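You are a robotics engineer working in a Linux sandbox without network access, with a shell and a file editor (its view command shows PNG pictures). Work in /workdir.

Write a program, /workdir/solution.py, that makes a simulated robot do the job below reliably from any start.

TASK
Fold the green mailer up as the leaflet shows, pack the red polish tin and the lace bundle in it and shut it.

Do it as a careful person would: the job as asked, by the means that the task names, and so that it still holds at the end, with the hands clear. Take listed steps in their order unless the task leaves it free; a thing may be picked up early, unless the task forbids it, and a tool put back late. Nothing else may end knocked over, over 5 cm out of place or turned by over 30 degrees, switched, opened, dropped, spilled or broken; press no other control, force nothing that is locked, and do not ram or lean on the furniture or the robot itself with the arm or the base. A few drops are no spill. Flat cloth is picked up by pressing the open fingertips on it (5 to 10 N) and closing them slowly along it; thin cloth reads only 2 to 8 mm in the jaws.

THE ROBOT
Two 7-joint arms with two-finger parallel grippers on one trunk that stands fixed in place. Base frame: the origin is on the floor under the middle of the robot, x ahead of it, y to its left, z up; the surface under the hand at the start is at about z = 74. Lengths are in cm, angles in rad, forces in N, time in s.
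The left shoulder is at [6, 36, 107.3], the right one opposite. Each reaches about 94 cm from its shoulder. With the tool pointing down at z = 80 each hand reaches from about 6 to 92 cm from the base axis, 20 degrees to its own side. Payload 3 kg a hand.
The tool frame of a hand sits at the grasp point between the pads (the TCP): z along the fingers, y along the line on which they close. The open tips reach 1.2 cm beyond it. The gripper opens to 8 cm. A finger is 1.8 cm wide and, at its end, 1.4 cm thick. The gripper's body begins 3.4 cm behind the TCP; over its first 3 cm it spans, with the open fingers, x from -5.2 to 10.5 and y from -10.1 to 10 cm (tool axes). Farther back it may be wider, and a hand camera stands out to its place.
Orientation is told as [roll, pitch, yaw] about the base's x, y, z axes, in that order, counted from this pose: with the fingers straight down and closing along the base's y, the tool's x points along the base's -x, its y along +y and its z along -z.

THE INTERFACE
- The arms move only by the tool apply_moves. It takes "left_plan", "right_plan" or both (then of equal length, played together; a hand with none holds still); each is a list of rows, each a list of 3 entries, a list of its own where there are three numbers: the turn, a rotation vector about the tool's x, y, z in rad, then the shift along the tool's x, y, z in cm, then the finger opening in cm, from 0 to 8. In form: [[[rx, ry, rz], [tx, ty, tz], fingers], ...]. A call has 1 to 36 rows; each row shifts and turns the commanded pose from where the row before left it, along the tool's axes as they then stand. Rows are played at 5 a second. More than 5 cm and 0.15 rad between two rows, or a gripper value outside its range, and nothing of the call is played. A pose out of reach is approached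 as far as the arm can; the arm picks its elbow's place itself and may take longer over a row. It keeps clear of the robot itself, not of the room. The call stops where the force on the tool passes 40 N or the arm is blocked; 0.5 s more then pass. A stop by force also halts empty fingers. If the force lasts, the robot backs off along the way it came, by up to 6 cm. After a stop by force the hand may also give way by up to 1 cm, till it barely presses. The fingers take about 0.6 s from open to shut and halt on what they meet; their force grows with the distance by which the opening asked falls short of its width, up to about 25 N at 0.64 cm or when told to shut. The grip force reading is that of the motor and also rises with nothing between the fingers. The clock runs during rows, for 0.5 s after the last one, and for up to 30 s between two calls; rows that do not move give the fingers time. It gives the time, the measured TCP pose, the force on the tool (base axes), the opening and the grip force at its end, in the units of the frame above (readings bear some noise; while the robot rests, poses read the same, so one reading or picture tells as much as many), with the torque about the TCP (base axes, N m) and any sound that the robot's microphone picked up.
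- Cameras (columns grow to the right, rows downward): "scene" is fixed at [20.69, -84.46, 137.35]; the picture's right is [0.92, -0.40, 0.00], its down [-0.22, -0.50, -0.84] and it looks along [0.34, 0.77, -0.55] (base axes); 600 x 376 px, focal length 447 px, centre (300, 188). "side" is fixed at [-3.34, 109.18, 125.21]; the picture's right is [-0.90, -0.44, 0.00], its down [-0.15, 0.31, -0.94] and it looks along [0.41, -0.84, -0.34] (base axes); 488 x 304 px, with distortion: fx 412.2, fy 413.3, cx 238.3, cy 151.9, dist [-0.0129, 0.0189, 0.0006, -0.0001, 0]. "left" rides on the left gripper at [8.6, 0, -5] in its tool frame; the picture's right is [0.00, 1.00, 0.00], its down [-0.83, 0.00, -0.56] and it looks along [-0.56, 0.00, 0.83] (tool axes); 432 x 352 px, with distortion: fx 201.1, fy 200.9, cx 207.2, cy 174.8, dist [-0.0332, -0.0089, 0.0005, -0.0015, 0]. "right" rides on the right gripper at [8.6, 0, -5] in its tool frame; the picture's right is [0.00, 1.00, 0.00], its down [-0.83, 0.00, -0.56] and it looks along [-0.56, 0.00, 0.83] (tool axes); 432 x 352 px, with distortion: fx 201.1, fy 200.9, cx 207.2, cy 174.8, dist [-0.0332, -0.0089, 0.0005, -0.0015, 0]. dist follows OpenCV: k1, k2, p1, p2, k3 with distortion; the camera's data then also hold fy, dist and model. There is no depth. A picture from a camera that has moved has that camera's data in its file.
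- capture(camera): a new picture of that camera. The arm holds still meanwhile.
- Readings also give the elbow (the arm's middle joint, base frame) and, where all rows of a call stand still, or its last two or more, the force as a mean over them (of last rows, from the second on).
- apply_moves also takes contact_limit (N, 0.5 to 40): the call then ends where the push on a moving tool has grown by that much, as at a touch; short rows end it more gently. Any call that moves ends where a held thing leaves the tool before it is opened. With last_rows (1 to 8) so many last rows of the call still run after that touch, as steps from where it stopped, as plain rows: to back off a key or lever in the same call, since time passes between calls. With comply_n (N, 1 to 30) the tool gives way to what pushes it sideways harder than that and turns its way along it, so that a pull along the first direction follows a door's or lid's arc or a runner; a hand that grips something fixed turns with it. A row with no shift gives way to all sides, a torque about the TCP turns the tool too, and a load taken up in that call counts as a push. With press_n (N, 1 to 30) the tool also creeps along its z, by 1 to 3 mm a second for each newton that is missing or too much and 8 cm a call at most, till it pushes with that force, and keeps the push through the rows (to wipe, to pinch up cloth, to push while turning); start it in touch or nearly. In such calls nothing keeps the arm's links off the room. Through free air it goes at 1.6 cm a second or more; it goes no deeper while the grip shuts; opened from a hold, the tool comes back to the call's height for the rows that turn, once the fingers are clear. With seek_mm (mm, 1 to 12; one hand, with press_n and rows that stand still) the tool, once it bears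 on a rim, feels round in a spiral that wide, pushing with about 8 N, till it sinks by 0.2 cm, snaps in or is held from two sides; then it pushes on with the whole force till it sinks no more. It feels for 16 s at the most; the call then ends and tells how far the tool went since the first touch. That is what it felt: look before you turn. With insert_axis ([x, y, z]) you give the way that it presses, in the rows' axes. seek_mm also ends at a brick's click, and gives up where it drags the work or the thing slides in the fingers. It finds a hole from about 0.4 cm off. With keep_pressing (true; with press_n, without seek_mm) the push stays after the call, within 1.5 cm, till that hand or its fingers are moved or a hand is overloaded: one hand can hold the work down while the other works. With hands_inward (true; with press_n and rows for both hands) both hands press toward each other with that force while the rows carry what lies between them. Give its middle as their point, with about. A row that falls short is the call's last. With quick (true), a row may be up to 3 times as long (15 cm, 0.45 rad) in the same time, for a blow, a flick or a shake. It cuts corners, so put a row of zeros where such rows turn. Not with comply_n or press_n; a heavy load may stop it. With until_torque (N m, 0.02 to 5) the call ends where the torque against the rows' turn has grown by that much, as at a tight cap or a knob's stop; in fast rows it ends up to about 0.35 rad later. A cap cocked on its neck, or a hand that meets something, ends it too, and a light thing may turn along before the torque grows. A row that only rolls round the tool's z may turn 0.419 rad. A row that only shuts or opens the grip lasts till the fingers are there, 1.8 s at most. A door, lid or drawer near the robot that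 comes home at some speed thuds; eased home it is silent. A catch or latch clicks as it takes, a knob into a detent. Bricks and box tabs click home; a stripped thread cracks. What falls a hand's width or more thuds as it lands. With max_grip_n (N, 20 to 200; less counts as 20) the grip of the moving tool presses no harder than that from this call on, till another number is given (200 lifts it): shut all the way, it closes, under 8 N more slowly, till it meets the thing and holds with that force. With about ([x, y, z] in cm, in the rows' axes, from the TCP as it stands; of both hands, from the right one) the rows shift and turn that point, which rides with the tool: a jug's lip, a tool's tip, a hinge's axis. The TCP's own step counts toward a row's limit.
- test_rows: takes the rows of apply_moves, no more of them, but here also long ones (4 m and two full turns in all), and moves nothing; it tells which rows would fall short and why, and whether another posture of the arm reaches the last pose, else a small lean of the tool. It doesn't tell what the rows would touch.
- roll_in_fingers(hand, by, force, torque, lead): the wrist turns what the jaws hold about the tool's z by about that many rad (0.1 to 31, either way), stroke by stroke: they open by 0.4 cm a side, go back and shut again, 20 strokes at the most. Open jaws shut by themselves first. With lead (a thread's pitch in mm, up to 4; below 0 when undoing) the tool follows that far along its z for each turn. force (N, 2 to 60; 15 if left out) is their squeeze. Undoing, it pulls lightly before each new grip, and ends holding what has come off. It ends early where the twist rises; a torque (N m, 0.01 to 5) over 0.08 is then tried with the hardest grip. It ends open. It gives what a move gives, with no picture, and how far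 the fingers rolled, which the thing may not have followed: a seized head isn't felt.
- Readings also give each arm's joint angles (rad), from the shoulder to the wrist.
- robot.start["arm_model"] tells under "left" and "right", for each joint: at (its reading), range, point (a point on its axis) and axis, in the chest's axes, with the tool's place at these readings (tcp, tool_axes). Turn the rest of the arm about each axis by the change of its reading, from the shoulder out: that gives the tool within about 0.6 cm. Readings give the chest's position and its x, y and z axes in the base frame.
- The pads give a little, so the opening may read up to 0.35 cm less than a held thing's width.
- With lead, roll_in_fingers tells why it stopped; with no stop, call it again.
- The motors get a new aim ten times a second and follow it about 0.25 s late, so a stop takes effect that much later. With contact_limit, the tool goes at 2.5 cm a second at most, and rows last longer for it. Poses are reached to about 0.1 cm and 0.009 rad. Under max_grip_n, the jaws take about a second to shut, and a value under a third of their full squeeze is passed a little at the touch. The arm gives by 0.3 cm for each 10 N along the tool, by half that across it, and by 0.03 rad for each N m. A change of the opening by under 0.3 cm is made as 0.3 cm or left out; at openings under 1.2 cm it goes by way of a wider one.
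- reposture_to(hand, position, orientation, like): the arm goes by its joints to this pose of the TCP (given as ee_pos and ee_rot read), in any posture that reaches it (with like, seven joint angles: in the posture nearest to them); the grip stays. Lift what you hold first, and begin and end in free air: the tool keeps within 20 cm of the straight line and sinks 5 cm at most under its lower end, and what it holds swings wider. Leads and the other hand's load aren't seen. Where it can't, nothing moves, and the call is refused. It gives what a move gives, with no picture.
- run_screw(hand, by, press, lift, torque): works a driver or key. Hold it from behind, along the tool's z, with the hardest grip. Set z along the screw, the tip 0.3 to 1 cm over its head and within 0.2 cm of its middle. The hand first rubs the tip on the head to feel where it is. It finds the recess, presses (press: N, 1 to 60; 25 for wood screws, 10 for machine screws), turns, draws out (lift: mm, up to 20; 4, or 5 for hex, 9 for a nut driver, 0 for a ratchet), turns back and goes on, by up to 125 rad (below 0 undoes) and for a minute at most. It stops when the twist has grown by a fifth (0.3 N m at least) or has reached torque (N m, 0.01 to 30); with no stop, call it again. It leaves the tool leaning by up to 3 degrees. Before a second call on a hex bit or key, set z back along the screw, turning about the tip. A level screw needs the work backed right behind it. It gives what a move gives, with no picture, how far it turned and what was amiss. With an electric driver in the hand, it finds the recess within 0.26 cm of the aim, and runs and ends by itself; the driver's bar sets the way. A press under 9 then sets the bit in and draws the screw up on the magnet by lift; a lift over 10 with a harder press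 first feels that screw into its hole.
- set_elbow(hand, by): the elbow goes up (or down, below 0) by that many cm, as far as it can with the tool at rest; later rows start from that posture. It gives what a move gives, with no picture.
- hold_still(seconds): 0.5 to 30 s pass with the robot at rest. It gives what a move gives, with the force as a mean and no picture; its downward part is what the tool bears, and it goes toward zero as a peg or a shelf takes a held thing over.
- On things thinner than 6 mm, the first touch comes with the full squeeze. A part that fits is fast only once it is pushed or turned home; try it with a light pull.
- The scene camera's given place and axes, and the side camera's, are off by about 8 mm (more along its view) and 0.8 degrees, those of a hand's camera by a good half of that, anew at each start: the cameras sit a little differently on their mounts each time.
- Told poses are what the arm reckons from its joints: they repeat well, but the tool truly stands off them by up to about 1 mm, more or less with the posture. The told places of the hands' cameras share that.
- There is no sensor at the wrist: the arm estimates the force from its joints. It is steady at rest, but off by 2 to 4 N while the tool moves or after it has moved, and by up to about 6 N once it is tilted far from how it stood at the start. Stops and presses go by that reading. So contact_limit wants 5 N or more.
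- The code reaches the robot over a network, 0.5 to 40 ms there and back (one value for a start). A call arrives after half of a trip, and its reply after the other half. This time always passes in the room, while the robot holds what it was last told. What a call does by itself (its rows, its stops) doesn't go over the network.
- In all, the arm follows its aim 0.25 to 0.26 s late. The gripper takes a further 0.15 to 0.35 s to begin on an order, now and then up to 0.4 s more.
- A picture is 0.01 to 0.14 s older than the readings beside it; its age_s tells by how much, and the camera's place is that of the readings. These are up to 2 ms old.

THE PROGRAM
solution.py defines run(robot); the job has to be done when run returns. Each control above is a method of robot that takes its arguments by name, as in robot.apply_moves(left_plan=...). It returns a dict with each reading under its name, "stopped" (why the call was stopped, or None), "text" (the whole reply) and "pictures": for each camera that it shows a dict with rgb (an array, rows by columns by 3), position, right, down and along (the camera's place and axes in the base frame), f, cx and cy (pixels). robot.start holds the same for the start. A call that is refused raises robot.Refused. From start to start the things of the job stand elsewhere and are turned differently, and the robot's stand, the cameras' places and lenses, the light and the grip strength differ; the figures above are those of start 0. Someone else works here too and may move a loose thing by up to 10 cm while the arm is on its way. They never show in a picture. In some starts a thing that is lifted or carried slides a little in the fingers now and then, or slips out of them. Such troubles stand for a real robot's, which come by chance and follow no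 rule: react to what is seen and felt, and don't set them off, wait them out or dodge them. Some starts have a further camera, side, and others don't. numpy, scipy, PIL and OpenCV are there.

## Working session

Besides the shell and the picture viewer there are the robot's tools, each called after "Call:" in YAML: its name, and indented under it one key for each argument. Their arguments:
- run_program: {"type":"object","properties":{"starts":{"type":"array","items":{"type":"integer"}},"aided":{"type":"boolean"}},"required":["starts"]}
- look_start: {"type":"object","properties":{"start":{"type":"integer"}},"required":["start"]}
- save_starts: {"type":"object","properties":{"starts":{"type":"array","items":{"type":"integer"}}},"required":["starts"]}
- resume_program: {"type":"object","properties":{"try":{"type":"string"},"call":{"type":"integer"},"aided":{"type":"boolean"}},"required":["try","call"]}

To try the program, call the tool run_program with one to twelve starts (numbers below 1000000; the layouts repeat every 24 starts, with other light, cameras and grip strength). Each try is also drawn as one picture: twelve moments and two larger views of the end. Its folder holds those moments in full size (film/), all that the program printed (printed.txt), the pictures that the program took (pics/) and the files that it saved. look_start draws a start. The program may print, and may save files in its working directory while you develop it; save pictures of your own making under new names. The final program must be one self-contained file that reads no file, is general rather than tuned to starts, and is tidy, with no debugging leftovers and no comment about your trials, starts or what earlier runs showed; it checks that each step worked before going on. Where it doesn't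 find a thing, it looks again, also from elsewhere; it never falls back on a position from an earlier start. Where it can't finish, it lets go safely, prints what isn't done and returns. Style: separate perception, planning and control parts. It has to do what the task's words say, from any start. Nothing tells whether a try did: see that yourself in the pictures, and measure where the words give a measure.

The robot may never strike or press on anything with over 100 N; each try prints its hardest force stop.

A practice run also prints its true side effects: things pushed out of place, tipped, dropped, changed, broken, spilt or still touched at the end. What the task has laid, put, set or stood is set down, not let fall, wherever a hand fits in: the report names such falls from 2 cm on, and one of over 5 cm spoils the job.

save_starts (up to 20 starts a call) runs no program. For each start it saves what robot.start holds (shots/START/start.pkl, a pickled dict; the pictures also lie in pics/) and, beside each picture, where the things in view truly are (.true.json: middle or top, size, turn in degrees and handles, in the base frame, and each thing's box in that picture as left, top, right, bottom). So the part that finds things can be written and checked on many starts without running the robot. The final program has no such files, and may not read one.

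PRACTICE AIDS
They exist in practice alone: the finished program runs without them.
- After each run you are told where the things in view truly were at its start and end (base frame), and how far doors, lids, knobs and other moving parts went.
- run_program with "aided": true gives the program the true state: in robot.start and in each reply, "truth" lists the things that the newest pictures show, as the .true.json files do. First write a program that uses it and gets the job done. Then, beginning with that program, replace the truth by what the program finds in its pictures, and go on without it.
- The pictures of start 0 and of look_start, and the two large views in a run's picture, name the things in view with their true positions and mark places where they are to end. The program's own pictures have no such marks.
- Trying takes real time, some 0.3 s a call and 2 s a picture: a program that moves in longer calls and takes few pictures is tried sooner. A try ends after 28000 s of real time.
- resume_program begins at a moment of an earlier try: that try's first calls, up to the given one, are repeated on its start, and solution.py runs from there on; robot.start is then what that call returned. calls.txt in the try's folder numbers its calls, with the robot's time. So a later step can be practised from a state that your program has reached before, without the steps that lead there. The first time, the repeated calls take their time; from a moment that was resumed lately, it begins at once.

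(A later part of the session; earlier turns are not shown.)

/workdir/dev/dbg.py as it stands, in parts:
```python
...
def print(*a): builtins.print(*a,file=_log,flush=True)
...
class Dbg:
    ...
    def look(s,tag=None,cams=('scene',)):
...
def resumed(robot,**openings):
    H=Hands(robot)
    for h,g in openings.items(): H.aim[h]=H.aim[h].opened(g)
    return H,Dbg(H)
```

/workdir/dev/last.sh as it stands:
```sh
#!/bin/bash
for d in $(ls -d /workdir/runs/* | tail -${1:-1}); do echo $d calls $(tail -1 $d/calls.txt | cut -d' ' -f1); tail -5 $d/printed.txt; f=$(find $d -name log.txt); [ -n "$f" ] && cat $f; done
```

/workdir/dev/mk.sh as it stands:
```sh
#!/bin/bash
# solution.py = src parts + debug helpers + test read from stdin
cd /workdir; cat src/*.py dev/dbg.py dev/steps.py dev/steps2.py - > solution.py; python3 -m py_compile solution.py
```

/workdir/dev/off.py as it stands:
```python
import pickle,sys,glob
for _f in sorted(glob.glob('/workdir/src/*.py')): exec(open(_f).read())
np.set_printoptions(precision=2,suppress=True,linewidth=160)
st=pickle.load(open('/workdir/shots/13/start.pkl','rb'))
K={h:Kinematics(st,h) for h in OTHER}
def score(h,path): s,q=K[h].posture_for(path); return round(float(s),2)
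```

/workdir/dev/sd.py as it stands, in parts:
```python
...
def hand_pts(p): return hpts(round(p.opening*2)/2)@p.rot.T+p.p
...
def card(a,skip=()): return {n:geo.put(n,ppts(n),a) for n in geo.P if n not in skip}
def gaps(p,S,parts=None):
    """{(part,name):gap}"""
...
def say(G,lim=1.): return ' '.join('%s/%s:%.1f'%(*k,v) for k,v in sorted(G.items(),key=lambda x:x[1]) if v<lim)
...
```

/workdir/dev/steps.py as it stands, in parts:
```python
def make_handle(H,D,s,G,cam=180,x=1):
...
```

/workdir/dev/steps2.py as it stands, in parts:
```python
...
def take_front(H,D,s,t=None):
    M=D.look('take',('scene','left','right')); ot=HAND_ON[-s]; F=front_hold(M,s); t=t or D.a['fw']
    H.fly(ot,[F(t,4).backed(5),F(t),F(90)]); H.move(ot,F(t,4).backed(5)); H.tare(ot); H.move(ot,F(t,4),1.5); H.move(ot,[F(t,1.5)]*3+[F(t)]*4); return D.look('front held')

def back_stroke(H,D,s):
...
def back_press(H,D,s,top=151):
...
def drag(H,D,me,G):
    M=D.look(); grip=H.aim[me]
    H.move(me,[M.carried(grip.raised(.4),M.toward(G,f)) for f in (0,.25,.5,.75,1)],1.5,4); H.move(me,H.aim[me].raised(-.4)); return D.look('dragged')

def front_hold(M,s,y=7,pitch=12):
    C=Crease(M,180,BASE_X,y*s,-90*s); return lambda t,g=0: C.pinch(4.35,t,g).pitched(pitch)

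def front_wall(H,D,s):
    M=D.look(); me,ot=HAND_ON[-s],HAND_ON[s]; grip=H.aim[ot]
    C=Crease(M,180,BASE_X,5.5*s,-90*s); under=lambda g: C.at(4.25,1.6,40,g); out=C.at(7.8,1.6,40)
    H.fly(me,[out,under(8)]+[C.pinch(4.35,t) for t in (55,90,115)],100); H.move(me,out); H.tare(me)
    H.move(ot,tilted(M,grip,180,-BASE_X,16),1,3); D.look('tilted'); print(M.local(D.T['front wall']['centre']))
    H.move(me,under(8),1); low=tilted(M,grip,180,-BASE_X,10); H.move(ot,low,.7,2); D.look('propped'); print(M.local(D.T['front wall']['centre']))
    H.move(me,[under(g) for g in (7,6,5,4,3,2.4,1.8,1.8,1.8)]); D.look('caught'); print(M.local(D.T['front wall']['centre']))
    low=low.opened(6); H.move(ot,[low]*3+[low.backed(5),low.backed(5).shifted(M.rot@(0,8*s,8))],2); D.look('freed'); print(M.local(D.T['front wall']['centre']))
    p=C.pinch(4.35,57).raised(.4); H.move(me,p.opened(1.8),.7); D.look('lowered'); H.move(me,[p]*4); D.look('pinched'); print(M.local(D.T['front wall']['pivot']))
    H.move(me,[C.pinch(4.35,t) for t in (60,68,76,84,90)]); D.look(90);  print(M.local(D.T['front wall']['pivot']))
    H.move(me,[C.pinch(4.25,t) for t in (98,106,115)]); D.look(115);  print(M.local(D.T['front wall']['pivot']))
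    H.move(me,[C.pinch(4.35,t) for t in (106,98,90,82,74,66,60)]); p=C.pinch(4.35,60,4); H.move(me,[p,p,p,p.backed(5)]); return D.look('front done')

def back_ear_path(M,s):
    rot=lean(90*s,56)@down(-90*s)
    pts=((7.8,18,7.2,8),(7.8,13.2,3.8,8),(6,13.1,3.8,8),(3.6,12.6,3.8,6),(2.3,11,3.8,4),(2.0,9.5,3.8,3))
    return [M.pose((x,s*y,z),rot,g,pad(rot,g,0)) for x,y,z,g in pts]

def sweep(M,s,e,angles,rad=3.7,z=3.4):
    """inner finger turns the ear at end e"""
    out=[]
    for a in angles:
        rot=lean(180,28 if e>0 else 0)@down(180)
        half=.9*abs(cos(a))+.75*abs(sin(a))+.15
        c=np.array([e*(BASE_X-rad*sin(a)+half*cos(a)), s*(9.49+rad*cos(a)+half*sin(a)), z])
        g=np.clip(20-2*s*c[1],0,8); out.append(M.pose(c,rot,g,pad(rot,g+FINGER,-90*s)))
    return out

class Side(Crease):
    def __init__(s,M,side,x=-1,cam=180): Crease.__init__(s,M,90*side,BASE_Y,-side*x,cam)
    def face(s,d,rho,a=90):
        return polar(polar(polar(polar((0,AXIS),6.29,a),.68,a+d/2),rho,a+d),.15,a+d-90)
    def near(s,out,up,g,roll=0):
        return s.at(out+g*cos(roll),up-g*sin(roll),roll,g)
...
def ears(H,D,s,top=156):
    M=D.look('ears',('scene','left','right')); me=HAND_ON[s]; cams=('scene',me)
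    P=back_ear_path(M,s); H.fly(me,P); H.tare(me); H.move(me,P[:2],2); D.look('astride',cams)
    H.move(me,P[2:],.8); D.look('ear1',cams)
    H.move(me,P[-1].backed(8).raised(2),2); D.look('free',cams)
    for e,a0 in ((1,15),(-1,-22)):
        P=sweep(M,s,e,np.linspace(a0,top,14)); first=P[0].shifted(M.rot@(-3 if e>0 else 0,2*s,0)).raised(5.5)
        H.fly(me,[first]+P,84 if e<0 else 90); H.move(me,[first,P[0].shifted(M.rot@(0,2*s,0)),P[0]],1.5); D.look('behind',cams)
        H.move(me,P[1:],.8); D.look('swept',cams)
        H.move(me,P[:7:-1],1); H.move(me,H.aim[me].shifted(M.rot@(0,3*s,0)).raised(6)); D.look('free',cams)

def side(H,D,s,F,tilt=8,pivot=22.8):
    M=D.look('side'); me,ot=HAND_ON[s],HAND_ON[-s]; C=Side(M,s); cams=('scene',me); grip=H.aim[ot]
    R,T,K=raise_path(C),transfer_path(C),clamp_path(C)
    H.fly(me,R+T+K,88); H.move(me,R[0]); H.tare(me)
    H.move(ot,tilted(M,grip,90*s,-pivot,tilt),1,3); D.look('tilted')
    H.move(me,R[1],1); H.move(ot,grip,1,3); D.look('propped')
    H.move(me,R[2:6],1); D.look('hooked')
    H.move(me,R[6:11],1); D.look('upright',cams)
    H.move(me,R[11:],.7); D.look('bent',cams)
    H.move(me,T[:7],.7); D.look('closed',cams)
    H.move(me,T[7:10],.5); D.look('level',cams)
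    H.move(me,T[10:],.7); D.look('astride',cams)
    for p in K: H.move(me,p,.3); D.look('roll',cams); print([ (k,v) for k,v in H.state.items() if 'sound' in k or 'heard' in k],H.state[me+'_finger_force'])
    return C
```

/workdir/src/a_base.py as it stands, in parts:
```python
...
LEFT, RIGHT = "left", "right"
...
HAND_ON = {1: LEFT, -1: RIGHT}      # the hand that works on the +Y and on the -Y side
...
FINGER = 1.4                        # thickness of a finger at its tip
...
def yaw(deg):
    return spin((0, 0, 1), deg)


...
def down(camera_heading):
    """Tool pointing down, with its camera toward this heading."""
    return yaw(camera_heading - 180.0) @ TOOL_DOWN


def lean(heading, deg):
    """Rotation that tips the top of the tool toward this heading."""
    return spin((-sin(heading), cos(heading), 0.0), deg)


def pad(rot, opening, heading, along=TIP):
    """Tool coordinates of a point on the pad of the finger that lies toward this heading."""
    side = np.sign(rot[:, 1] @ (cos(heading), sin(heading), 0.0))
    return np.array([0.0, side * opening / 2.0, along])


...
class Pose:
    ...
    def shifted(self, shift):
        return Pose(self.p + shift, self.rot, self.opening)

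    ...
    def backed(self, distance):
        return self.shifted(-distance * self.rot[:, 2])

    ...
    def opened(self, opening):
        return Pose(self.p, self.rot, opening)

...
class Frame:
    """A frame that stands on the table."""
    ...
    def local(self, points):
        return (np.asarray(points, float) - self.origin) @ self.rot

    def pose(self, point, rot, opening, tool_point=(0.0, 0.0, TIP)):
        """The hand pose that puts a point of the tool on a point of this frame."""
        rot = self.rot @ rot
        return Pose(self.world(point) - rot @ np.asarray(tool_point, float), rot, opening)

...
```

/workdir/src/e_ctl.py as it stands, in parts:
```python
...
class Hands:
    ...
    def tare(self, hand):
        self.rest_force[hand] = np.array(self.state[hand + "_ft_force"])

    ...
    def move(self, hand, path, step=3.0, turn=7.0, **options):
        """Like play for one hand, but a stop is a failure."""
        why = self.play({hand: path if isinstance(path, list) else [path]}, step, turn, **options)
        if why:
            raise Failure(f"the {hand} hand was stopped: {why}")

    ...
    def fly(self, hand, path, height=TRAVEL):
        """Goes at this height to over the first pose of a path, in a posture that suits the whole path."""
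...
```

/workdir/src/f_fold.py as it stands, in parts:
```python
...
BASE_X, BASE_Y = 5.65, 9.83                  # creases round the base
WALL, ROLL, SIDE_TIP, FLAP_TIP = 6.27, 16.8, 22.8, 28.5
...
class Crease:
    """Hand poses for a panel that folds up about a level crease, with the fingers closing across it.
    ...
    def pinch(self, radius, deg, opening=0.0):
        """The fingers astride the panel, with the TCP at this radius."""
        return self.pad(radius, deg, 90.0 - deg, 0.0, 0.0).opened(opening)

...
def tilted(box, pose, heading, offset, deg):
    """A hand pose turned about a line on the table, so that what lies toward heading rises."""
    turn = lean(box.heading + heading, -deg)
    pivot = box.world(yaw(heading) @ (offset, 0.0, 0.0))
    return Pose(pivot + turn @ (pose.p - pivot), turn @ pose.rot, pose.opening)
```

```bash
cd /workdir && python3 - <<'E'
s=open('dev/steps2.py').read()
a=s.index('def front_wall'); b=s.index('def back_ear_path')
s=s[:a]+'''def front_path(M,s):
    C=Crease(M,180,BASE_X,5.5*s,-90*s)
    return lambda t,b=0,g=0: tilted(M,C.pinch(4.35,t,g),180,-BASE_X,b)
def front_wall(H,D,s):
    M=D.look(); me,ot=HAND_ON[-s],HAND_ON[s]; grip=H.aim[ot]; F=front_path(M,s); T=36
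    H.fly(me,[F(14,T,5).backed(6),F(14,T),F(57),F(90),F(115)],103); H.tare(me)
    H.move(ot,[tilted(M,grip,180,-BASE_X,b) for b in range(6,T+1,6)],1,3); D.look('tilted'); print(M.local(D.T['front wall']['centre']),M.local(F(0,T).p))
    H.move(me,F(14,T,5).backed(6)); H.move(me,F(14,T,5),1); H.move(me,[F(14,T,1.5)]*3+[F(14,T)]*4); D.look('caught')
    p=H.aim[ot].opened(5); H.move(ot,[p]*3+[p.backed(5),p.backed(5).shifted(M.rot@(0,8*s,6))],2); D.look('freed'); print(M.local(D.T['front wall']['pivot']))
    H.move(me,[F(14+(T-b)*1.25,b) for b in range(T-6,-1,-6)],1); D.look('lowered'); print(M.local(D.T['front wall']['pivot']))
    H.move(me,[F(t) for t in (68,76,84,90,98,106,115)]); D.look(115);  print(M.local(D.T['front wall']['pivot']))
    H.move(me,[F(t) for t in (106,98,90,82,74,66,60)]); p=F(60,0,4); H.move(me,[p,p,p,p.backed(5)]); return D.look('front done')

'''+s[b:]
open('dev/steps2.py','w').write(s)
E
cat > tmp/t.py <<'E'
exec(open('/workdir/dev/sd.py').read()); exec(open('/workdir/dev/steps.py').read()); exec(open('/workdir/dev/steps2.py').read())
for h in (15,25,35,45):
  for x0 in (42,47,52):
   for y0 in (2,12):
    M=Frame((x0,y0,74),h); F=front_path(M,-1); grip=Crease(M,-90,ROLL,0,180).pinch(4.6,55); T=36
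    print(h,x0,y0,'front',score(LEFT,[F(14,T,5).backed(6),F(14,T),F(57),F(90),F(115)]),'handle',score(RIGHT,[grip]+[tilted(M,grip,180,-BASE_X,T)]),end=' | ')
   print()
F=front_path(O,-1); grip=Crease(O,-90,ROLL,0,180).pinch(4.6,55); g=tilted(O,grip,180,-BASE_X,36)
print(say(gaps(F(14,36,5),dict(H=hand_pts(g))),5)); print(say(gaps(g,dict(H=hand_pts(F(14,36,5)))),5))
E
python3 tmp/t.py
dev/mk.sh <<'E'
@guarded
def run(robot):
    H,D=resumed(robot); make_handle(H,D,-1,Frame((45,10,74),25),x=0); back_stroke(H,D,-1); front_wall(H,D,-1); back_press(H,D,-1)
    take_front(H,D,1); M=drag(H,D,RIGHT,Frame((47,10,74),0)); F=front_hold(M,1); H.move(RIGHT,[F(t) for t in (68,76,84,90)]); D.look('front up'); ears(H,D,1); print(H.state.keys())
E
```

```text
15 42 2 front 0.6 handle 0.46 | 15 42 12 front 0.25 handle 0.41 | 
15 47 2 front 0.52 handle 0.5 | 15 47 12 front 0.38 handle 0.45 | 
15 52 2 front 0.56 handle 0.55 | 15 52 12 front 0.5 handle 0.5 | 
25 42 2 front 0.46 handle 0.57 | 25 42 12 front 0.37 handle 0.51 | 
25 47 2 front 0.51 handle 0.6 | 25 47 12 front 0.42 handle 0.56 | 
25 52 2 front 0.57 handle 0.65 | 25 52 12 front 0.6 handle 0.61 | 
35 42 2 front 0.44 handle 0.63 | 35 42 12 front 0.47 handle 0.55 | 
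35 47 2 front 0.52 handle 0.7 | 35 47 12 front 0.62 handle 0.58 | 
35 52 2 front 0.61 handle 0.45 | 35 52 12 front 0.49 handle -0.09 | 
45 42 2 front 0.43 handle 0.61 | 45 42 12 front 0.48 handle 0.55 | 
45 47 2 front 0.53 handle 0.52 | 45 47 12 front 0.41 handle -0.1 | 
45 52 2 front 0.62 handle -0.13 | 45 52 12 front 0.49 handle -0.25 | 

body/table:2.7 f-/table:4.5
```

Call:
run_program:
  starts: [13]
  aided: true

```text
start 13: the program ran to its end; ended at 181 s after 138 calls; force stops 1, the hardest at 41 N; side effects: wm box front is still touched; picture: runs/049_start13/film.png
truly, at the start (base frame, cm): green mailer middle [51.3, 9.3, 74.1], turned -83.0 degrees; red polish tin middle [58.0, 37.8, 75.0], turned -47.0 degrees; green mailer inside top [51.7, 9.4, 74.3], turned -83.0 degrees; lace bundle middle [46.5, -24.9, 74.8], turned -71.0 degrees; green mailer right back ear middle [61.3, -1.5, 74.1], turned to 0.0 degrees (shut 90.0, open 0.0); green mailer right inner wall middle [53.7, -10.4, 74.1], turned to 0.0 degrees (shut 90.0, open 0.0); green mailer right wall top middle [53.3, -7.0, 74.1], turned to 0.0 degrees (shut 90.0, open 0.0); green mailer right lid wing middle [70.0, 0.5, 74.1], turned to 0.0 degrees (shut 90.0, open 0.0); green mailer right outer wall middle [52.8, -3.6, 74.1], turned to -0.0 degrees (shut 90.0, open 0.0); green mailer left inner wall middle [48.8, 29.1, 74.1], turned to 0.0 degrees (shut 90.0, open 0.0); green mailer left wall top middle [49.2, 25.7, 74.1], turned to 0.0 degrees (shut 90.0, open 0.0); green mailer left back ear middle [58.4, 22.3, 74.1], turned to 0.0 degrees (shut 90.0, open 0.0); green mailer left outer wall middle [49.7, 22.2, 74.1], turned to -0.0 degrees (shut 90.0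, open 0.0); leaflet middle [84.8, -32.5, 87.3], turned -77.0 degrees; green mailer left lid wing middle [67.3, 22.4, 74.1], turned to 0.0 degrees (shut 90.0, open 0.0); green mailer right front ear middle [44.1, -3.6, 74.1], turned to -0.0 degrees (shut 90.0, open 0.0)
truly, at the end (base frame, cm): green mailer middle [46.7, 8.9, 74.2], turned -91.0 degrees; red polish tin middle [58.0, 37.8, 75.0], turned -47.0 degrees; green mailer inside top [47.1, 8.9, 74.3], turned -91.0 degrees; lace bundle middle [46.5, -24.9, 74.8], turned -71.0 degrees; green mailer left outer wall middle [46.9, 21.9, 74.2], turned to 0.0 degrees (shut 90.0, open 0.0); green mailer left wall top middle [46.9, 25.4, 74.2], turned to 1.3 degrees (shut 90.0, open 0.0); green mailer right front ear middle [40.9, -3.0, 77.2], turned to -0.7 degrees (shut 90.0, open 0.0); green mailer left back ear middle [52.5, 20.8, 77.2], turned to 3.1 degrees (shut 90.0, open 0.0); green mailer front wall middle [41.1, 9.0, 77.3], turned to 89.9 degrees (shut 90.0, open 0.0); green mailer left inner wall middle [47.0, 28.8, 74.3], turned to 0.2 degrees (shut 90.0, open 0.0); green mailer left front ear middle [41.2, 21.0, 77.2], turned to 0.2 degrees (shut 90.0, open 0.0); green mailer left lid wing middle [52.9, 19.9, 86.0], turned to 0.2 degrees (shut 90.0, open 0.0); green mailer right outer wall middle [46.6, -4.1, 74.2], turned to 0.6 degrees (shut 90.0, open 0.0); green mailer right wall top middle [46.6, -7.6, 74.3], turned to 5.6 degrees (shut 90.0, open 0.0); green mailer back wall middle [52.5, 8.9, 77.3], turned to 88.7 degrees (shut 90.0, open 0.0); green mailer right back ear middle [53.2, -3.0, 77.1], turned to -20.0 degrees (shut 90.0, open 0.0)
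truly, parts that move: green mailer right back ear turns from 90 (shut) to 0 (open) degrees: 0 at the start, -37.6 to 0.2 on the way, -20 at the end; green mailer right inner wall turns from 90 (shut) to 0 (open) degrees: 0 at the start, 0 to 44.1 on the way, 7.6 at the end; green mailer right wall top turns from 90 (shut) to 0 (open) degrees: 0 at the start, -0.2 to 21.8 on the way, 5.6 at the end; green mailer right lid wing turns from 90 (shut) to 0 (open) degrees: 0 at the start, 0 to 0.4 on the way, 0.4 at the end; green mailer right outer wall turns from 90 (shut) to 0 (open) degrees: -0 at the start, -0.7 to 16.9 on the way, 0.6 at the end; green mailer left inner wall turns from 90 (shut) to 0 (open) degrees: 0 at the start, 0 to 0.3 on the way, 0.2 at the end; green mailer left wall top turns from 90 (shut) to 0 (open) degrees: 0 at the start, 0 to 1.3 on the way, 1.3 at the end; green mailer left back ear turns from 90 (shut) to 0 (open) degrees: 0 at the start, -37.6 to 3.1 on the way, 3.1 at the end
```

```bash
cd /workdir && dev/last.sh | tail -n +14
```

```text
held | bw=3 lid=3 riw=41 rwt=12 | 45.2 9.7 z74.2 yaw25 tilt0 | L[ 1  0 -1]/7.99 R[-5 -2 13]/0.29 t57
stroke | bw=80 lid=10 riw=44 rwt=9 tf=4 | 45.0 9.7 z74.2 yaw26 tilt0 | L[ 1 -1 -2]/7.99 R[ 0  1 11]/0.29 t63
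free | bw=33 riw=33 row=5 rwt=17 | 45.2 9.7 z74.2 yaw25 tilt0 | L[ 0  1 -1]/7.99 R[ 0  1 -1]/0.29 t69
   fly left 0.33 -0.33 [-1.86  1.65  2.1   2.78 -1.79  1.66 -0.29]
tilted | bw=36 riw=33 row=5 rwt=18 | 46.4 10.2 z77.5 yaw25 tilt36 | L[ 0 -1  0]/5.00 R[ 1  2 -2]/0.29 t80
[-5.73  0.05  8.7 ] [-6.92  5.5   9.32]
caught | bw=36 fw=12 riw=33 row=5 rwt=18 | 46.4 10.2 z77.5 yaw25 tilt36 | L[-1 -3  2]/0.29 R[ 0  1 -1]/0.29 t86
freed | bw=36 fw=12 riw=23 row=3 rwt=11 | 46.4 10.2 z77.5 yaw25 tilt36 | L[-2 -2  3]/0.29 R[ 0  1 -1]/4.97 t89
[-3.31  0.02  6.8 ]
lowered | bw=32 fw=56 riw=23 row=2 rwt=11 | 45.4 9.7 z74.2 yaw25 tilt0 | L[-1 -2  3]/0.29 R[ 1  1 -2]/4.97 t92
[-5.41  0.01  0.2 ]
115 | bw=32 fw=114 riw=23 row=2 | 45.2 9.7 z74.1 yaw25 tilt0 | L[ 0 -2  8]/0.29 R[ 0  1 -1]/4.97 t95
[-5.64  0.01  0.1 ]
front done | bw=32 fw=57 riw=23 row=2 rwt=11 | 45.2 9.8 z74.2 yaw25 tilt0 | L[-2 -2  1]/4.00 R[ 1  1 -2]/4.97 t100
press | bw=32 fw=57 riw=23 row=2 rwt=11 | 45.2 9.8 z74.2 yaw25 tilt0 | L[-2 -2  1]/4.00 R[ 1  1 -2]/4.97 t100
   fly right 0.62 0.35 [-1.61  1.15  2.02  2.3  -0.72  1.51 -1.22]
held | bw=32 fw=57 | 45.2 9.8 z74.2 yaw25 tilt0 | L[ 0 -2  0]/4.00 R[-5 -1 15]/6.98 t114
   fly left 0.40 0.45 [-1.77  0.64  1.8   2.08 -0.33  1.66 -0.87]
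under | bw=32 fw=57 | 45.2 9.8 z74.2 yaw25 tilt0 | L[2 0 2]/0.00 R[-5 -1 16]/6.98 t122
132 | bw=126 fw=57 lid=8 | 45.2 9.8 z74.2 yaw26 tilt0 | L[ 1 -2  2]/0.00 R[-5 -1 15]/6.98 t131
slid | bw=132 fw=56 | 45.2 9.8 z74.1 yaw26 tilt0 | L[ 1 -1  4]/0.00 R[-5 -1 15]/6.98 t134
140 | bw=137 fw=56 lbe=-2 rbe=-2 | 45.2 9.8 z74.1 yaw26 tilt0 | L[5 0 4]/0.00 R[-4 -1 14]/6.98 t135
145 | bw=140 fw=56 lbe=-6 rbe=-6 | 45.2 9.8 z74.1 yaw26 tilt0 | L[6 0 9]/0.00 R[-5 -1 16]/6.98 t136
150 | bw=142 fw=56 lbe=-11 rbe=-11 | 45.2 9.8 z74.1 yaw26 tilt0 | L[ 8  2 11]/0.00 R[-4 -1 15]/6.98 t137
155 | bw=145 fw=56 lbe=-17 rbe=-17 | 45.2 9.7 z74.1 yaw26 tilt0 | L[ 8  1 15]/0.00 R[-4 -1 15]/6.98 t138
160 | bw=148 fw=56 lbe=-23 lid=4 rbe=-23 | 45.2 9.7 z74.1 yaw26 tilt0 | L[10  3 22]/0.00 R[-4  0 15]/6.98 t139
165 | bw=150 fw=56 lbe=-30 lid=2 rbe=-30 | 45.2 9.7 z74.1 yaw26 tilt0 | L[11  3 27]/0.00 R[-4 -1 15]/6.98 t140
170 | bw=152 fw=56 lbe=-38 lid=2 rbe=-38 | 45.2 9.7 z74.1 yaw26 tilt0 | L[10  5 32]/0.00 R[-4 -1 14]/6.98 t141
None
released | bw=88 fw=56 lbe=-20 rbe=-20 | 45.0 9.7 z74.2 yaw26 tilt0 | L[1 1 0]/0.00 R[-4  0 15]/6.98 t148
back done | bw=87 fw=56 lbe=-20 rbe=-20 riw=8 rwt=6 | 45.1 9.5 z74.1 yaw26 tilt0 | L[ 1 -1  0]/0.00 R[ 0  0 -1]/6.98 t152
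take | bw=87 fw=56 lbe=-20 rbe=-20 riw=8 rwt=6 | 45.1 9.5 z74.1 yaw26 tilt0 | L[ 1 -1  0]/0.00 R[ 0  0 -1]/6.98 t152
   fly right 0.46 0.23 [-1.82  1.52  2.01  2.65 -1.19  1.11 -1.21]
front held | bw=87 fw=56 rbe=-20 riw=8 rwt=6 | 45.1 9.5 z74.2 yaw26 tilt0 | L[ 0  0 -1]/0.00 R[ 1  0 -1]/0.29 t164
dragged | bw=86 fw=56 rbe=-20 riw=8 rwt=6 | 46.9 10.0 z74.1 yaw0 tilt0 | L[0 0 0]/0.00 R[1 1 3]/0.29 t167
front up | bw=85 fw=90 rbe=-20 riw=8 rwt=6 | 46.8 10.0 z74.2 yaw0 tilt0 | L[1 0 1]/0.00 R[1 1 3]/0.29 t169
ears | bw=85 fw=90 rbe=-20 riw=8 rwt=6 | 46.8 10.0 z74.1 yaw0 tilt0 | L[1 0 1]/0.00 R[1 1 3]/0.29 t169
   fly left 0.61 0.18 [-0.71 -0.12  0.2   2.29  0.83  1.6   0.79]
astride | bw=76 fw=90 lbe=-18 rbe=-20 rwt=6 | 46.6 9.8 z74.1 yaw0 tilt0 | L[ 6 12 10]/7.99 R[-3 -6  4]/0.29 t178
,74),0)); F=front_hold(M,1); H.move(RIGHT,[F(t) for t in (68,76,84,90)]); D.look('front up'); ears(H,D,1); print(H.state.keys())
                                                                                                                                                  ~~~~^^^^^^^
  File "solution.py", line 674, in ears
    H.move(me,P[2:],.8); D.look('ear1',cams)
    ~~~~~~^^^^^^^^^^^^^
  File "solution.py", line 285, in move
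    raise Failure(f"the {hand} hand was stopped: {why}")
<run_path>.Failure: the left hand was stopped: stopped in row 9 (left hand): the force on the tool passed its limit at 41 N (the readings are from after the stop); the commanded pose is now the measured one
```

```bash
cd /workdir && tail -16 runs/049_start13/calls.txt | tr '\n' ';' ; python3 - <<'E'
s=open('dev/steps2.py').read()
a=s.index('def back_ear_path'); b=s.index('def sweep')
s=s[:a]+'''def back_ear_path(M,s,x=8.7):
    pts=((x,18,7.2,8,9),(x,13.2,3.8,8,9),(6,13.1,3.8,8,4),(3.6,12.6,3.8,6,0),(2.3,11,3.8,4,0),(2.0,9.5,3.8,3,0))
    out=[]
    for x,y,z,g,r in pts:
        rot=lean(90*s,56)@yaw(0)@down(-90*s); rot=lean(180,r)@rot
        out.append(M.pose((x,s*y,z),rot,g,pad(rot,g,0)))
    return out

'''+s[b:]
open('dev/steps2.py','w').write(s)
E
cat > tmp/t.py <<'E'
exec(open('/workdir/dev/sd.py').read()); exec(open('/workdir/dev/steps.py').read()); exec(open('/workdir/dev/steps2.py').read())
s=1; A=front_hold(O,s)(90); a=dict(fw=90,bw=88,lid=2,lbe=-20,rbe=-15,liw=8,lwt=6)
def chk(p,a,skip=()): return say(gaps(p,dict(card(a,skip),H=hand_pts(A))),1.2)
for p,e in zip(back_ear_path(O,s),(-20,-20,0,35,70,95)): print('be',e,chk(p,dict(a,lbe=e)))
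E
python3 tmp/t.py
```

```text
123 164.0 s capture;124 166.3 s apply_moves;125 167.0 s apply_moves;126 167.0 s capture;127 169.1 s apply_moves;128 169.1 s capture;129 169.1 s capture;130 169.1 s capture;131 169.1 s capture;132 169.9 s apply_moves;133 173.5 s reposture_to;134 174.8 s apply_moves;135 178.2 s apply_moves;136 178.2 s capture;137 178.2 s capture;138 180.6 s apply_moves;be -20 
be -20 blk/liw:0.3 f-/lbe:0.9 cam/llw:1.0 f+/low:1.1
be 0 f-/lbe:-0.1 blk/liw:0.7 f+/lfe:1.1
be 35 f-/lbe:-0.1 f+/lfe:0.9 blk/liw:1.1
be 70 f-/lbe:-0.1 body/lfe:1.0
be 95 body/lfe:-0.3 f-/lbe:-0.3 body/llw:0.1
```

```bash
cd /workdir && dev/mk.sh <<'E'
@guarded
def run(robot):
    H,D=resumed(robot,left=0,right=0); ears(H,D,1); print(H.state.keys())
E
```

```text
(no output)
```

Call:
resume_program:
  try: "049_start13"
  call: 128
  aided: true

```text
start 13: the program ran to its end; ended at 219 s after 41 calls; force stops 0; side effects: wm box front is still touched; picture: runs/050_start13/film.png
truly, at the start (base frame, cm): green mailer middle [51.3, 9.3, 74.1], turned -83.0 degrees; red polish tin middle [58.0, 37.8, 75.0], turned -47.0 degrees; green mailer inside top [51.7, 9.4, 74.3], turned -83.0 degrees; lace bundle middle [46.5, -24.9, 74.8], turned -71.0 degrees; green mailer right back ear middle [61.3, -1.5, 74.1], turned to 0.0 degrees (shut 90.0, open 0.0); green mailer right inner wall middle [53.7, -10.4, 74.1], turned to 0.0 degrees (shut 90.0, open 0.0); green mailer right wall top middle [53.3, -7.0, 74.1], turned to 0.0 degrees (shut 90.0, open 0.0); green mailer right lid wing middle [70.0, 0.5, 74.1], turned to 0.0 degrees (shut 90.0, open 0.0); green mailer right outer wall middle [52.8, -3.6, 74.1], turned to -0.0 degrees (shut 90.0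, open 0.0); green mailer left inner wall middle [48.8, 29.1, 74.1], turned to 0.0 degrees (shut 90.0, open 0.0); green mailer left wall top middle [49.2, 25.7, 74.1], turned to 0.0 degrees (shut 90.0, open 0.0); green mailer left back ear middle [58.4, 22.3, 74.1], turned to 0.0 degrees (shut 90.0, open 0.0); green mailer left outer wall middle [49.7, 22.2, 74.1], turned to -0.0 degrees (shut 90.0, open 0.0); leaflet middle [84.8, -32.5, 87.3], turned -77.0 degrees; green mailer left lid wing middle [67.3, 22.4, 74.1], turned to 0.0 degrees (shut 90.0, open 0.0); green mailer right front ear middle [44.1, -3.6, 74.1], turned to -0.0 degrees (shut 90.0, open 0.0)
truly, at the end (base frame, cm): green mailer middle [46.8, 10.2, 74.2], turned -90.0 degrees; red polish tin middle [58.0, 37.8, 75.0], turned -47.0 degrees; green mailer inside top [47.2, 10.2, 74.3], turned -90.0 degrees; lace bundle middle [46.5, -24.9, 74.8], turned -71.0 degrees; green mailer right front ear middle [41.1, -1.8, 77.2], turned to -0.6 degrees (shut 90.0, open 0.0); green mailer front wall middle [41.1, 10.2, 77.3], turned to 89.3 degrees (shut 90.0, open 0.0); green mailer right outer wall middle [46.8, -2.8, 74.2], turned to 1.1 degrees (shut 90.0, open 0.0); green mailer left lid wing middle [53.4, 20.6, 86.1], turned to 42.8 degrees (shut 90.0, open 0.0); green mailer left front ear middle [39.2, 21.3, 77.2], turned to -48.3 degrees (shut 90.0, open 0.0); green mailer left back ear middle [50.8, 20.8, 77.6], turned to 64.9 degrees (shut 90.0, open 0.0); green mailer left outer wall middle [46.8, 23.2, 74.2], turned to 0.0 degrees (shut 90.0, open 0.0); green mailer left wall top middle [46.7, 26.7, 74.2], turned to 1.2 degrees (shut 90.0, open 0.0); green mailer left inner wall middle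 [46.7, 30.1, 74.3], turned to 0.6 degrees (shut 90.0, open 0.0); green mailer right wall top middle [46.8, -6.3, 74.3], turned to 5.7 degrees (shut 90.0, open 0.0); green mailer right back ear middle [54.0, -1.6, 76.9], turned to -20.6 degrees (shut 90.0, open 0.0); green mailer back wall middle [53.1, 10.2, 77.2], turned to 78.2 degrees (shut 90.0, open 0.0)
truly, parts that move: green mailer right back ear turns from 90 (shut) to 0 (open) degrees: 0 at the start, -38.6 to 0.4 on the way, -20.6 at the end; green mailer right inner wall turns from 90 (shut) to 0 (open) degrees: 0 at the start, 0 to 44.1 on the way, 7.7 at the end; green mailer right wall top turns from 90 (shut) to 0 (open) degrees: 0 at the start, -0.2 to 21.8 on the way, 5.7 at the end; green mailer right lid wing turns from 90 (shut) to 0 (open) degrees: 0 at the start, 0 to 0.5 on the way, 0.5 at the end; green mailer right outer wall turns from 90 (shut) to 0 (open) degrees: -0 at the start, -0.8 to 16.9 on the way, 1.1 at the end; green mailer left inner wall turns from 90 (shut) to 0 (open) degrees: 0 at the start, 0 to 0.6 on the way, 0.6 at the end; green mailer left wall top turns from 90 (shut) to 0 (open) degrees: 0 at the start, 0 to 1.2 on the way, 1.2 at the end; green mailer left back ear turns from 90 (shut) to 0 (open) degrees: 0 at the start, -38.6 to 127.2 on the way, 64.9 at the end
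```

```bash
cd /workdir && dev/last.sh
```

```text
/workdir/runs/050_start13 calls 169
ears | bw=84 fw=89 rbe=-21 riw=8 rwt=6 | 46.8 10.3 z74.2 yaw0 tilt0 | L[1 2 2]/0.00 R[ 2 -1 -1]/0.29 t170
   fly left 0.62 0.20 [-0.73 -0.17  0.2   2.35  0.89  1.55  0.64]
astride | bw=84 fw=89 lbe=-20 rbe=-21 rwt=6 | 46.8 10.2 z74.2 yaw0 tilt0 | L[-1  1  0]/7.99 R[1 0 0]/0.29 t180
ear1 | bw=92 fw=90 lbe=106 low=-2 rbe=-21 rwt=6 | 46.8 10.2 z74.3 yaw0 tilt1 | L[0 3 0]/3.06 R[-1 -2  1]/0.29 t183
free | bw=87 fw=90 lbe=53 low=-2 rbe=-21 rwt=6 | 46.8 10.3 z74.2 yaw0 tilt1 | L[1 0 1]/3.02 R[0 0 0]/0.29 t185
   fly left 0.48 -0.15 [-1.99  1.5   2.07  2.67 -1.42  1.36  0.74]
behind | bw=88 fw=89 lbe=53 lfe=-10 llw=2 rbe=-21 rwt=6 | 47.3 9.5 z74.2 yaw-2 tilt0 | L[ 0 17 -2]/0.00 R[  1 -14   2]/0.29 t200
swept | bw=80 fw=89 lbe=127 lfe=-90 llw=76 rbe=-21 rwt=6 | 47.4 9.6 z74.2 yaw-4 tilt0 | L[-2  4 -1]/6.77 R[ 2 -3  1]/0.36 t204
free | bw=78 fw=89 lbe=65 lfe=-48 llw=43 rbe=-21 rwt=6 | 46.8 10.2 z74.2 yaw0 tilt0 | L[ 2  1 -3]/0.47 R[1 0 0]/0.29 t207
behind | bw=78 fw=89 lbe=65 lfe=-58 rbe=-21 riw=8 rwt=6 | 46.8 10.2 z74.2 yaw0 tilt0 | L[1 2 1]/0.00 R[0 0 0]/0.29 t210
swept | bw=78 fw=89 lbe=65 lfe=-48 llw=43 rbe=-21 rwt=6 | 46.8 10.2 z74.2 yaw0 tilt0 | L[1 1 0]/6.70 R[ 2  0 -1]/0.29 t216
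free | bw=78 fw=89 lbe=65 lfe=-48 llw=43 rbe=-21 rwt=6 | 46.8 10.2 z74.2 yaw0 tilt0 | L[ 1  3 -2]/0.00 R[2 1 0]/0.29 t219
dict_keys(['stopped', 'text', 'time_s', 'left_ee_pos', 'left_ee_rot', 'left_ft_force', 'left_wrist_torque', 'left_opening', 'left_finger_force', 'left_joint angles', 'left_elbow', 'right_ee_pos', 'right_ee_rot', 'right_ft_force', 'right_wrist_torque', 'right_opening', 'right_finger_force', 'right_joint angles', 'right_elbow', "left joints allow a turn about the tool's z of", 'chest position', 'chest axes', 'truth', 'pictures'])
```

```bash
cd /workdir && python3 - <<'E'
s=open('dev/steps2.py').read()
a=s.index("    for e,a0 in ((1,15)"); b=s.index('def side(')
s=s[:a]+'''    for e,a0 in ((-1,-22),(1,38)):
        P=sweep_path(M,s,e,a0,top)
        H.fly(me,P,84 if e>0 else 90); H.move(me,P[:3],1.5); D.look('behind',cams)
        H.move(me,P[3:-6],.8); D.look('swept',cams)
        H.move(me,P[-6:],1.2); D.look('free',cams)
def sweep_path(M,s,e,a0,top):
    P=sweep(M,s,e,np.linspace(a0,top,12)); Q=sweep(M,s,e,np.linspace(top,80,5)[1:]); o=M.rot@(0,s,0)
    return [P[0].shifted(1.5*o).backed(6),P[0].shifted(1.5*o)]+P+Q+[Q[-1].shifted(o),Q[-1].shifted(o).backed(6)]

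'''+s[b:]
open('dev/steps2.py','w').write(s)
E
cat > tmp/t.py <<'E'
exec(open('/workdir/dev/sd.py').read()); exec(open('/workdir/dev/steps.py').read()); exec(open('/workdir/dev/steps2.py').read())
s=1; A=front_hold(O,s)(90); a=dict(fw=90,bw=90,lid=2,lbe=53,rbe=-15,liw=8,lwt=6)
def chk(p,a,skip=()): return say(gaps(p,dict(card(a,skip),H=hand_pts(A))),1.2)
for e,a0,k in ((-1,-22,'lfe'),(1,38,'lbe')):
  an=[a0+20]*2+list(np.linspace(a0,156,12))+list(np.linspace(156,80,5)[1:])+[87,87]
  for p,t in zip(sweep_path(O,s,e,a0,156),an): print(e,round(t),chk(p,dict(a,**{k:max(t,a0+15)})))
  a['lfe']=87
E
python3 tmp/t.py
```

```text
-1 -2 
-1 -2 
-1 -22 f+/lfe:0.9 f-/lfe:1.0
-1 -6 f+/lfe:-0.0 f-/lfe:0.0
-1 10 f-/lfe:-0.1 f+/lfe:0.3
-1 27 f-/lfe:-0.3 f+/lfe:0.5
-1 43 f-/lfe:-0.3 f+/lfe:0.8
-1 59 f-/lfe:-0.4 f+/lfe:1.0
-1 75 f-/lfe:-0.5
-1 91 f-/lfe:-0.7
-1 107 f-/lfe:-0.4
-1 124 f-/lfe:-0.4
-1 140 f-/lfe:-0.3
-1 156 f-/lfe:-0.1
-1 137 f-/lfe:-0.3
-1 118 f-/lfe:-0.5
-1 99 f-/lfe:-0.6
-1 80 f-/lfe:-0.6
-1 87 f-/lfe:0.7
-1 87 
1 58 blk/llw:1.2
1 58 blk/llw:-0.4 f-/lbe:0.9 body/llw:1.1 body/lid:1.1
1 38 blk/llw:-0.8 f-/lbe:-0.3 body/llw:1.1 body/lid:1.1
1 49 f-/lbe:-0.6 blk/llw:-0.3 f+/lbe:1.0 body/lfe:1.1
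1 59 f-/lbe:-0.8 blk/llw:0.2 body/lfe:1.0 f+/lbe:1.0
1 70 f-/lbe:-0.7 blk/llw:0.6 body/lfe:0.7 f-/lfe:1.1
1 81 f-/lbe:-0.6 body/lfe:0.6 f-/lfe:0.8 blk/llw:0.9 cam/fw:1.1
1 92 f-/lbe:-0.6 body/lfe:0.4 f-/lfe:0.6 blk/llw:1.1 f+/lfe:1.1 blk/lid:1.1
1 102 f-/lbe:-0.3 body/lfe:0.5 f-/lfe:0.5 f+/lfe:1.0 blk/llw:1.2
1 113 f-/lbe:-0.0 body/lfe:0.4 f-/lfe:0.4 blk/llw:1.2
1 124 f-/lbe:0.1 body/lfe:0.5 f-/lfe:0.5 blk/llw:1.1 blk/lid:1.2
1 135 f-/lbe:0.1 body/lfe:0.5 blk/lid:1.0 blk/llw:1.0 f-/lfe:1.1 cam/fw:1.2
1 145 f-/lbe:0.3 body/lfe:0.6 blk/lid:0.6 blk/llw:0.7 cam/fw:0.9 cam/lfe:1.0 brk/fw:1.1
1 156 blk/llw:0.3 f-/lbe:0.3 blk/lid:0.3 cam/lfe:0.5 cam/fw:0.6 brk/fw:0.9 body/lfe:0.9 brk/lfe:1.0
1 137 f-/lbe:0.1 body/lfe:0.6 blk/lid:0.9 blk/llw:1.0 cam/fw:1.1 f-/lfe:1.1
1 118 f-/lbe:-0.0 body/lfe:0.4 f-/lfe:0.5 blk/llw:1.2
1 99 f-/lbe:-0.3 body/lfe:0.5 f-/lfe:0.5 f+/lfe:0.8 blk/llw:1.1 blk/lid:1.2
1 80 f-/lbe:-0.6 body/lfe:0.6 f-/lfe:0.8 blk/llw:0.9 cam/fw:1.1
1 87 body/lfe:0.6 f-/lbe:0.8 f-/lfe:0.8 blk/llw:0.9
1 87 
```

```bash
cd /workdir && python3 - <<'E'
s=open('dev/steps2.py').read()
a=s.index("    for e,a0 in ((-1,-22)"); b=s.index('def side(')
s=s[:a]+'''    for e in (-1,1):
        P,Q=sweep_path(M,s,e)
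        H.fly(me,P,84 if e>0 else 90); H.move(me,P[:2],1.5); D.look('behind',cams)
        H.move(me,P[2:],.8); D.look('swept',cams)
        H.move(me,Q,1.2); D.look('free',cams)
def sweep_path(M,s,e):
    rot=lean(180,31 if e>0 else 0)@down(180)
    def P(x,y):
        g=np.clip(20-2*y,0,8); return M.pose((x,s*y,3.8 if e>0 else 3.3),rot,g,pad(rot,g+FINGER,-90*s))
    way=[(2.4,15.5),(2.4,10),(2.5,7.6),(2.9,6.9)] if e>0 else [(-8.8,13.3),(-5.5,13.6),(-3.4,12.8),(-2.5,11),(-2.5,10),(-2.5,7.6),(-2.9,6.9)]
    path=[P(*w) for w in way]
    return [path[0].backed(6)]+path, [path[-2],path[-3],P(2.4*e,12),P(2.4*e,12).backed(6)]

'''+s[b:]
a=s.index("def sweep(M"); b=s.index('class Side'); s=s[:a]+s[b:]
open('dev/steps2.py','w').write(s)
E
cat > tmp/t.py <<'E'
exec(open('/workdir/dev/sd.py').read()); exec(open('/workdir/dev/steps.py').read()); exec(open('/workdir/dev/steps2.py').read())
s=1; A=front_hold(O,s)(90); a=dict(fw=90,bw=90,lid=2,lbe=53,rbe=-15,liw=8,lwt=6)
def chk(p,a,skip=()): return say(gaps(p,dict(card(a,skip),H=hand_pts(A))),1.2)
for e,k,an in ((-1,'lfe',(0,0,20,50,85,100,138,152)),(1,'lbe',(53,53,100,138,152))):
  P,Q=sweep_path(O,s,e)
  for p,t in zip(P+Q,an+(138,100,87,87)): print(e,round(t),chk(p,dict(a,**{k:t})))
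  a['lfe']=87
E
python3 tmp/t.py
dev/mk.sh <<'E'
@guarded
def run(robot):
    H,D=resumed(robot,left=0,right=0); ears(H,D,1); side(H,D,1,None)
E
```

```text
-1 0 
-1 0 
-1 20 f-/lfe:-0.2 f+/lfe:0.4
-1 50 f-/lfe:-0.6 f+/lfe:0.6
-1 85 f-/lfe:-0.5
-1 100 f-/lfe:-0.7
-1 138 f-/lfe:-0.5
-1 152 f-/lfe:-0.3
-1 138 f-/lfe:-0.5
-1 100 f-/lfe:-0.7
-1 87 f-/lfe:0.5
-1 87 
1 53 
1 53 body/lfe:0.8 blk/llw:1.0
1 100 f-/lbe:-0.3 body/lfe:0.8 blk/llw:0.9 cam/fw:0.9 blk/lid:1.0 f+/lfe:1.0 f-/lfe:1.0 cam/lfe:1.1 brk/fw:1.2
1 138 f-/lbe:0.0 body/lfe:0.7 blk/lid:0.9 blk/llw:0.9 cam/fw:0.9 cam/lfe:1.0 brk/fw:1.1
1 152 f-/lbe:0.1 blk/lid:0.6 blk/llw:0.6 cam/lfe:0.6 cam/fw:0.7 brk/fw:0.9 body/lfe:0.9 brk/lfe:1.1
1 138 f-/lbe:0.0 body/lfe:0.7 blk/lid:0.9 blk/llw:0.9 cam/fw:0.9 cam/lfe:1.0 brk/fw:1.1
1 100 f-/lbe:-0.3 body/lfe:0.8 blk/llw:0.9 cam/fw:0.9 blk/lid:1.0 f+/lfe:1.0 f-/lfe:1.0 cam/lfe:1.1 brk/fw:1.2
1 87 f-/lbe:0.7 body/lfe:0.8 blk/llw:0.9 f-/lfe:1.0
1 87 
```

Call:
resume_program:
  try: "049_start13"
  call: 128
  aided: true

```text
start 13: the program ran to its end; ended at 240 s after 72 calls; force stops 1, the hardest at 44 N; side effects: wm box front is still touched; wm box left inner is still touched; picture: runs/051_start13/film.png
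truly, at the start (base frame, cm): green mailer middle [51.3, 9.3, 74.1], turned -83.0 degrees; red polish tin middle [58.0, 37.8, 75.0], turned -47.0 degrees; green mailer inside top [51.7, 9.4, 74.3], turned -83.0 degrees; lace bundle middle [46.5, -24.9, 74.8], turned -71.0 degrees; green mailer right back ear middle [61.3, -1.5, 74.1], turned to 0.0 degrees (shut 90.0, open 0.0); green mailer right inner wall middle [53.7, -10.4, 74.1], turned to 0.0 degrees (shut 90.0, open 0.0); green mailer right wall top middle [53.3, -7.0, 74.1], turned to 0.0 degrees (shut 90.0, open 0.0); green mailer right lid wing middle [70.0, 0.5, 74.1], turned to 0.0 degrees (shut 90.0, open 0.0); green mailer right outer wall middle [52.8, -3.6, 74.1], turned to -0.0 degrees (shut 90.0, open 0.0); green mailer left inner wall middle [48.8, 29.1, 74.1], turned to 0.0 degrees (shut 90.0, open 0.0); green mailer left wall top middle [49.2, 25.7, 74.1], turned to 0.0 degrees (shut 90.0, open 0.0); green mailer left back ear middle [58.4, 22.3, 74.1], turned to 0.0 degrees (shut 90.0, open 0.0); green mailer left outer wall middle [49.7, 22.2, 74.1], turned to -0.0 degrees (shut 90.0, open 0.0); leaflet middle [84.8, -32.5, 87.3], turned -77.0 degrees; green mailer left lid wing middle [67.3, 22.4, 74.1], turned to 0.0 degrees (shut 90.0, open 0.0); green mailer right front ear middle [44.1, -3.6, 74.1], turned to -0.0 degrees (shut 90.0, open 0.0)
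truly, at the end (base frame, cm): green mailer middle [46.7, 10.2, 74.2], turned -90.0 degrees; red polish tin middle [58.0, 37.8, 75.0], turned -47.0 degrees; green mailer inside top [47.1, 10.2, 74.3], turned -90.0 degrees; lace bundle middle [46.5, -24.9, 74.8], turned -71.0 degrees; green mailer left inner wall middle [46.7, 17.1, 80.7], turned to 27.4 degrees (shut 90.0, open 0.0); green mailer left wall top middle [46.7, 20.5, 80.6], turned to 70.6 degrees (shut 90.0, open 0.0); green mailer right front ear middle [41.1, -1.8, 77.2], turned to -0.6 degrees (shut 90.0, open 0.0); green mailer left outer wall middle [46.7, 20.5, 77.3], turned to 82.7 degrees (shut 90.0, open 0.0); green mailer left front ear middle [43.5, 19.7, 77.2], turned to 88.9 degrees (shut 90.0, open 0.0); green mailer left back ear middle [50.6, 19.9, 77.7], turned to 87.2 degrees (shut 90.0, open 0.0); green mailer front wall middle [41.0, 10.2, 77.3], turned to 89.4 degrees (shut 90.0, open 0.0); green mailer right outer wall middle [46.8, -2.8, 74.3], turned to 2.4 degrees (shut 90.0, open 0.0); green mailer left lid wing middle [55.3, 21.3, 85.6], turned to 0.2 degrees (shut 90.0, open 0.0); green mailer back wall middle [53.2, 10.3, 77.2], turned to 75.6 degrees (shut 90.0, open 0.0); green mailer right wall top middle [46.8, -6.3, 74.5], turned to 5.7 degrees (shut 90.0, open 0.0); green mailer lid middle [55.3, 10.3, 85.6], turned to -0.4 degrees (shut 90.0, open 0.0)
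truly, parts that move: green mailer right back ear turns from 90 (shut) to 0 (open) degrees: 0 at the start, -20.6 to 0 on the way, -15.6 at the end; green mailer right inner wall turns from 90 (shut) to 0 (open) degrees: 0 at the start, 0 to 7.7 on the way, 7.7 at the end; green mailer right wall top turns from 90 (shut) to 0 (open) degrees: 0 at the start, 0 to 5.7 on the way, 5.7 at the end; green mailer right lid wing turns from 90 (shut) to 0 (open) degrees: 0 at the start, 0 to 0.5 on the way, 0.5 at the end; green mailer right outer wall turns from 90 (shut) to 0 (open) degrees: -0 at the start, -0 to 2.4 on the way, 2.4 at the end; green mailer left inner wall turns from 90 (shut) to 0 (open) degrees: 0 at the start, 0 to 27.4 on the way, 27.4 at the end; green mailer left wall top turns from 90 (shut) to 0 (open) degrees: 0 at the start, -0.1 to 74.3 on the way, 70.6 at the end; green mailer left back ear turns from 90 (shut) to 0 (open) degrees: 0 at the start, -20.5 to 139 on the way, 87.2 at the end
```

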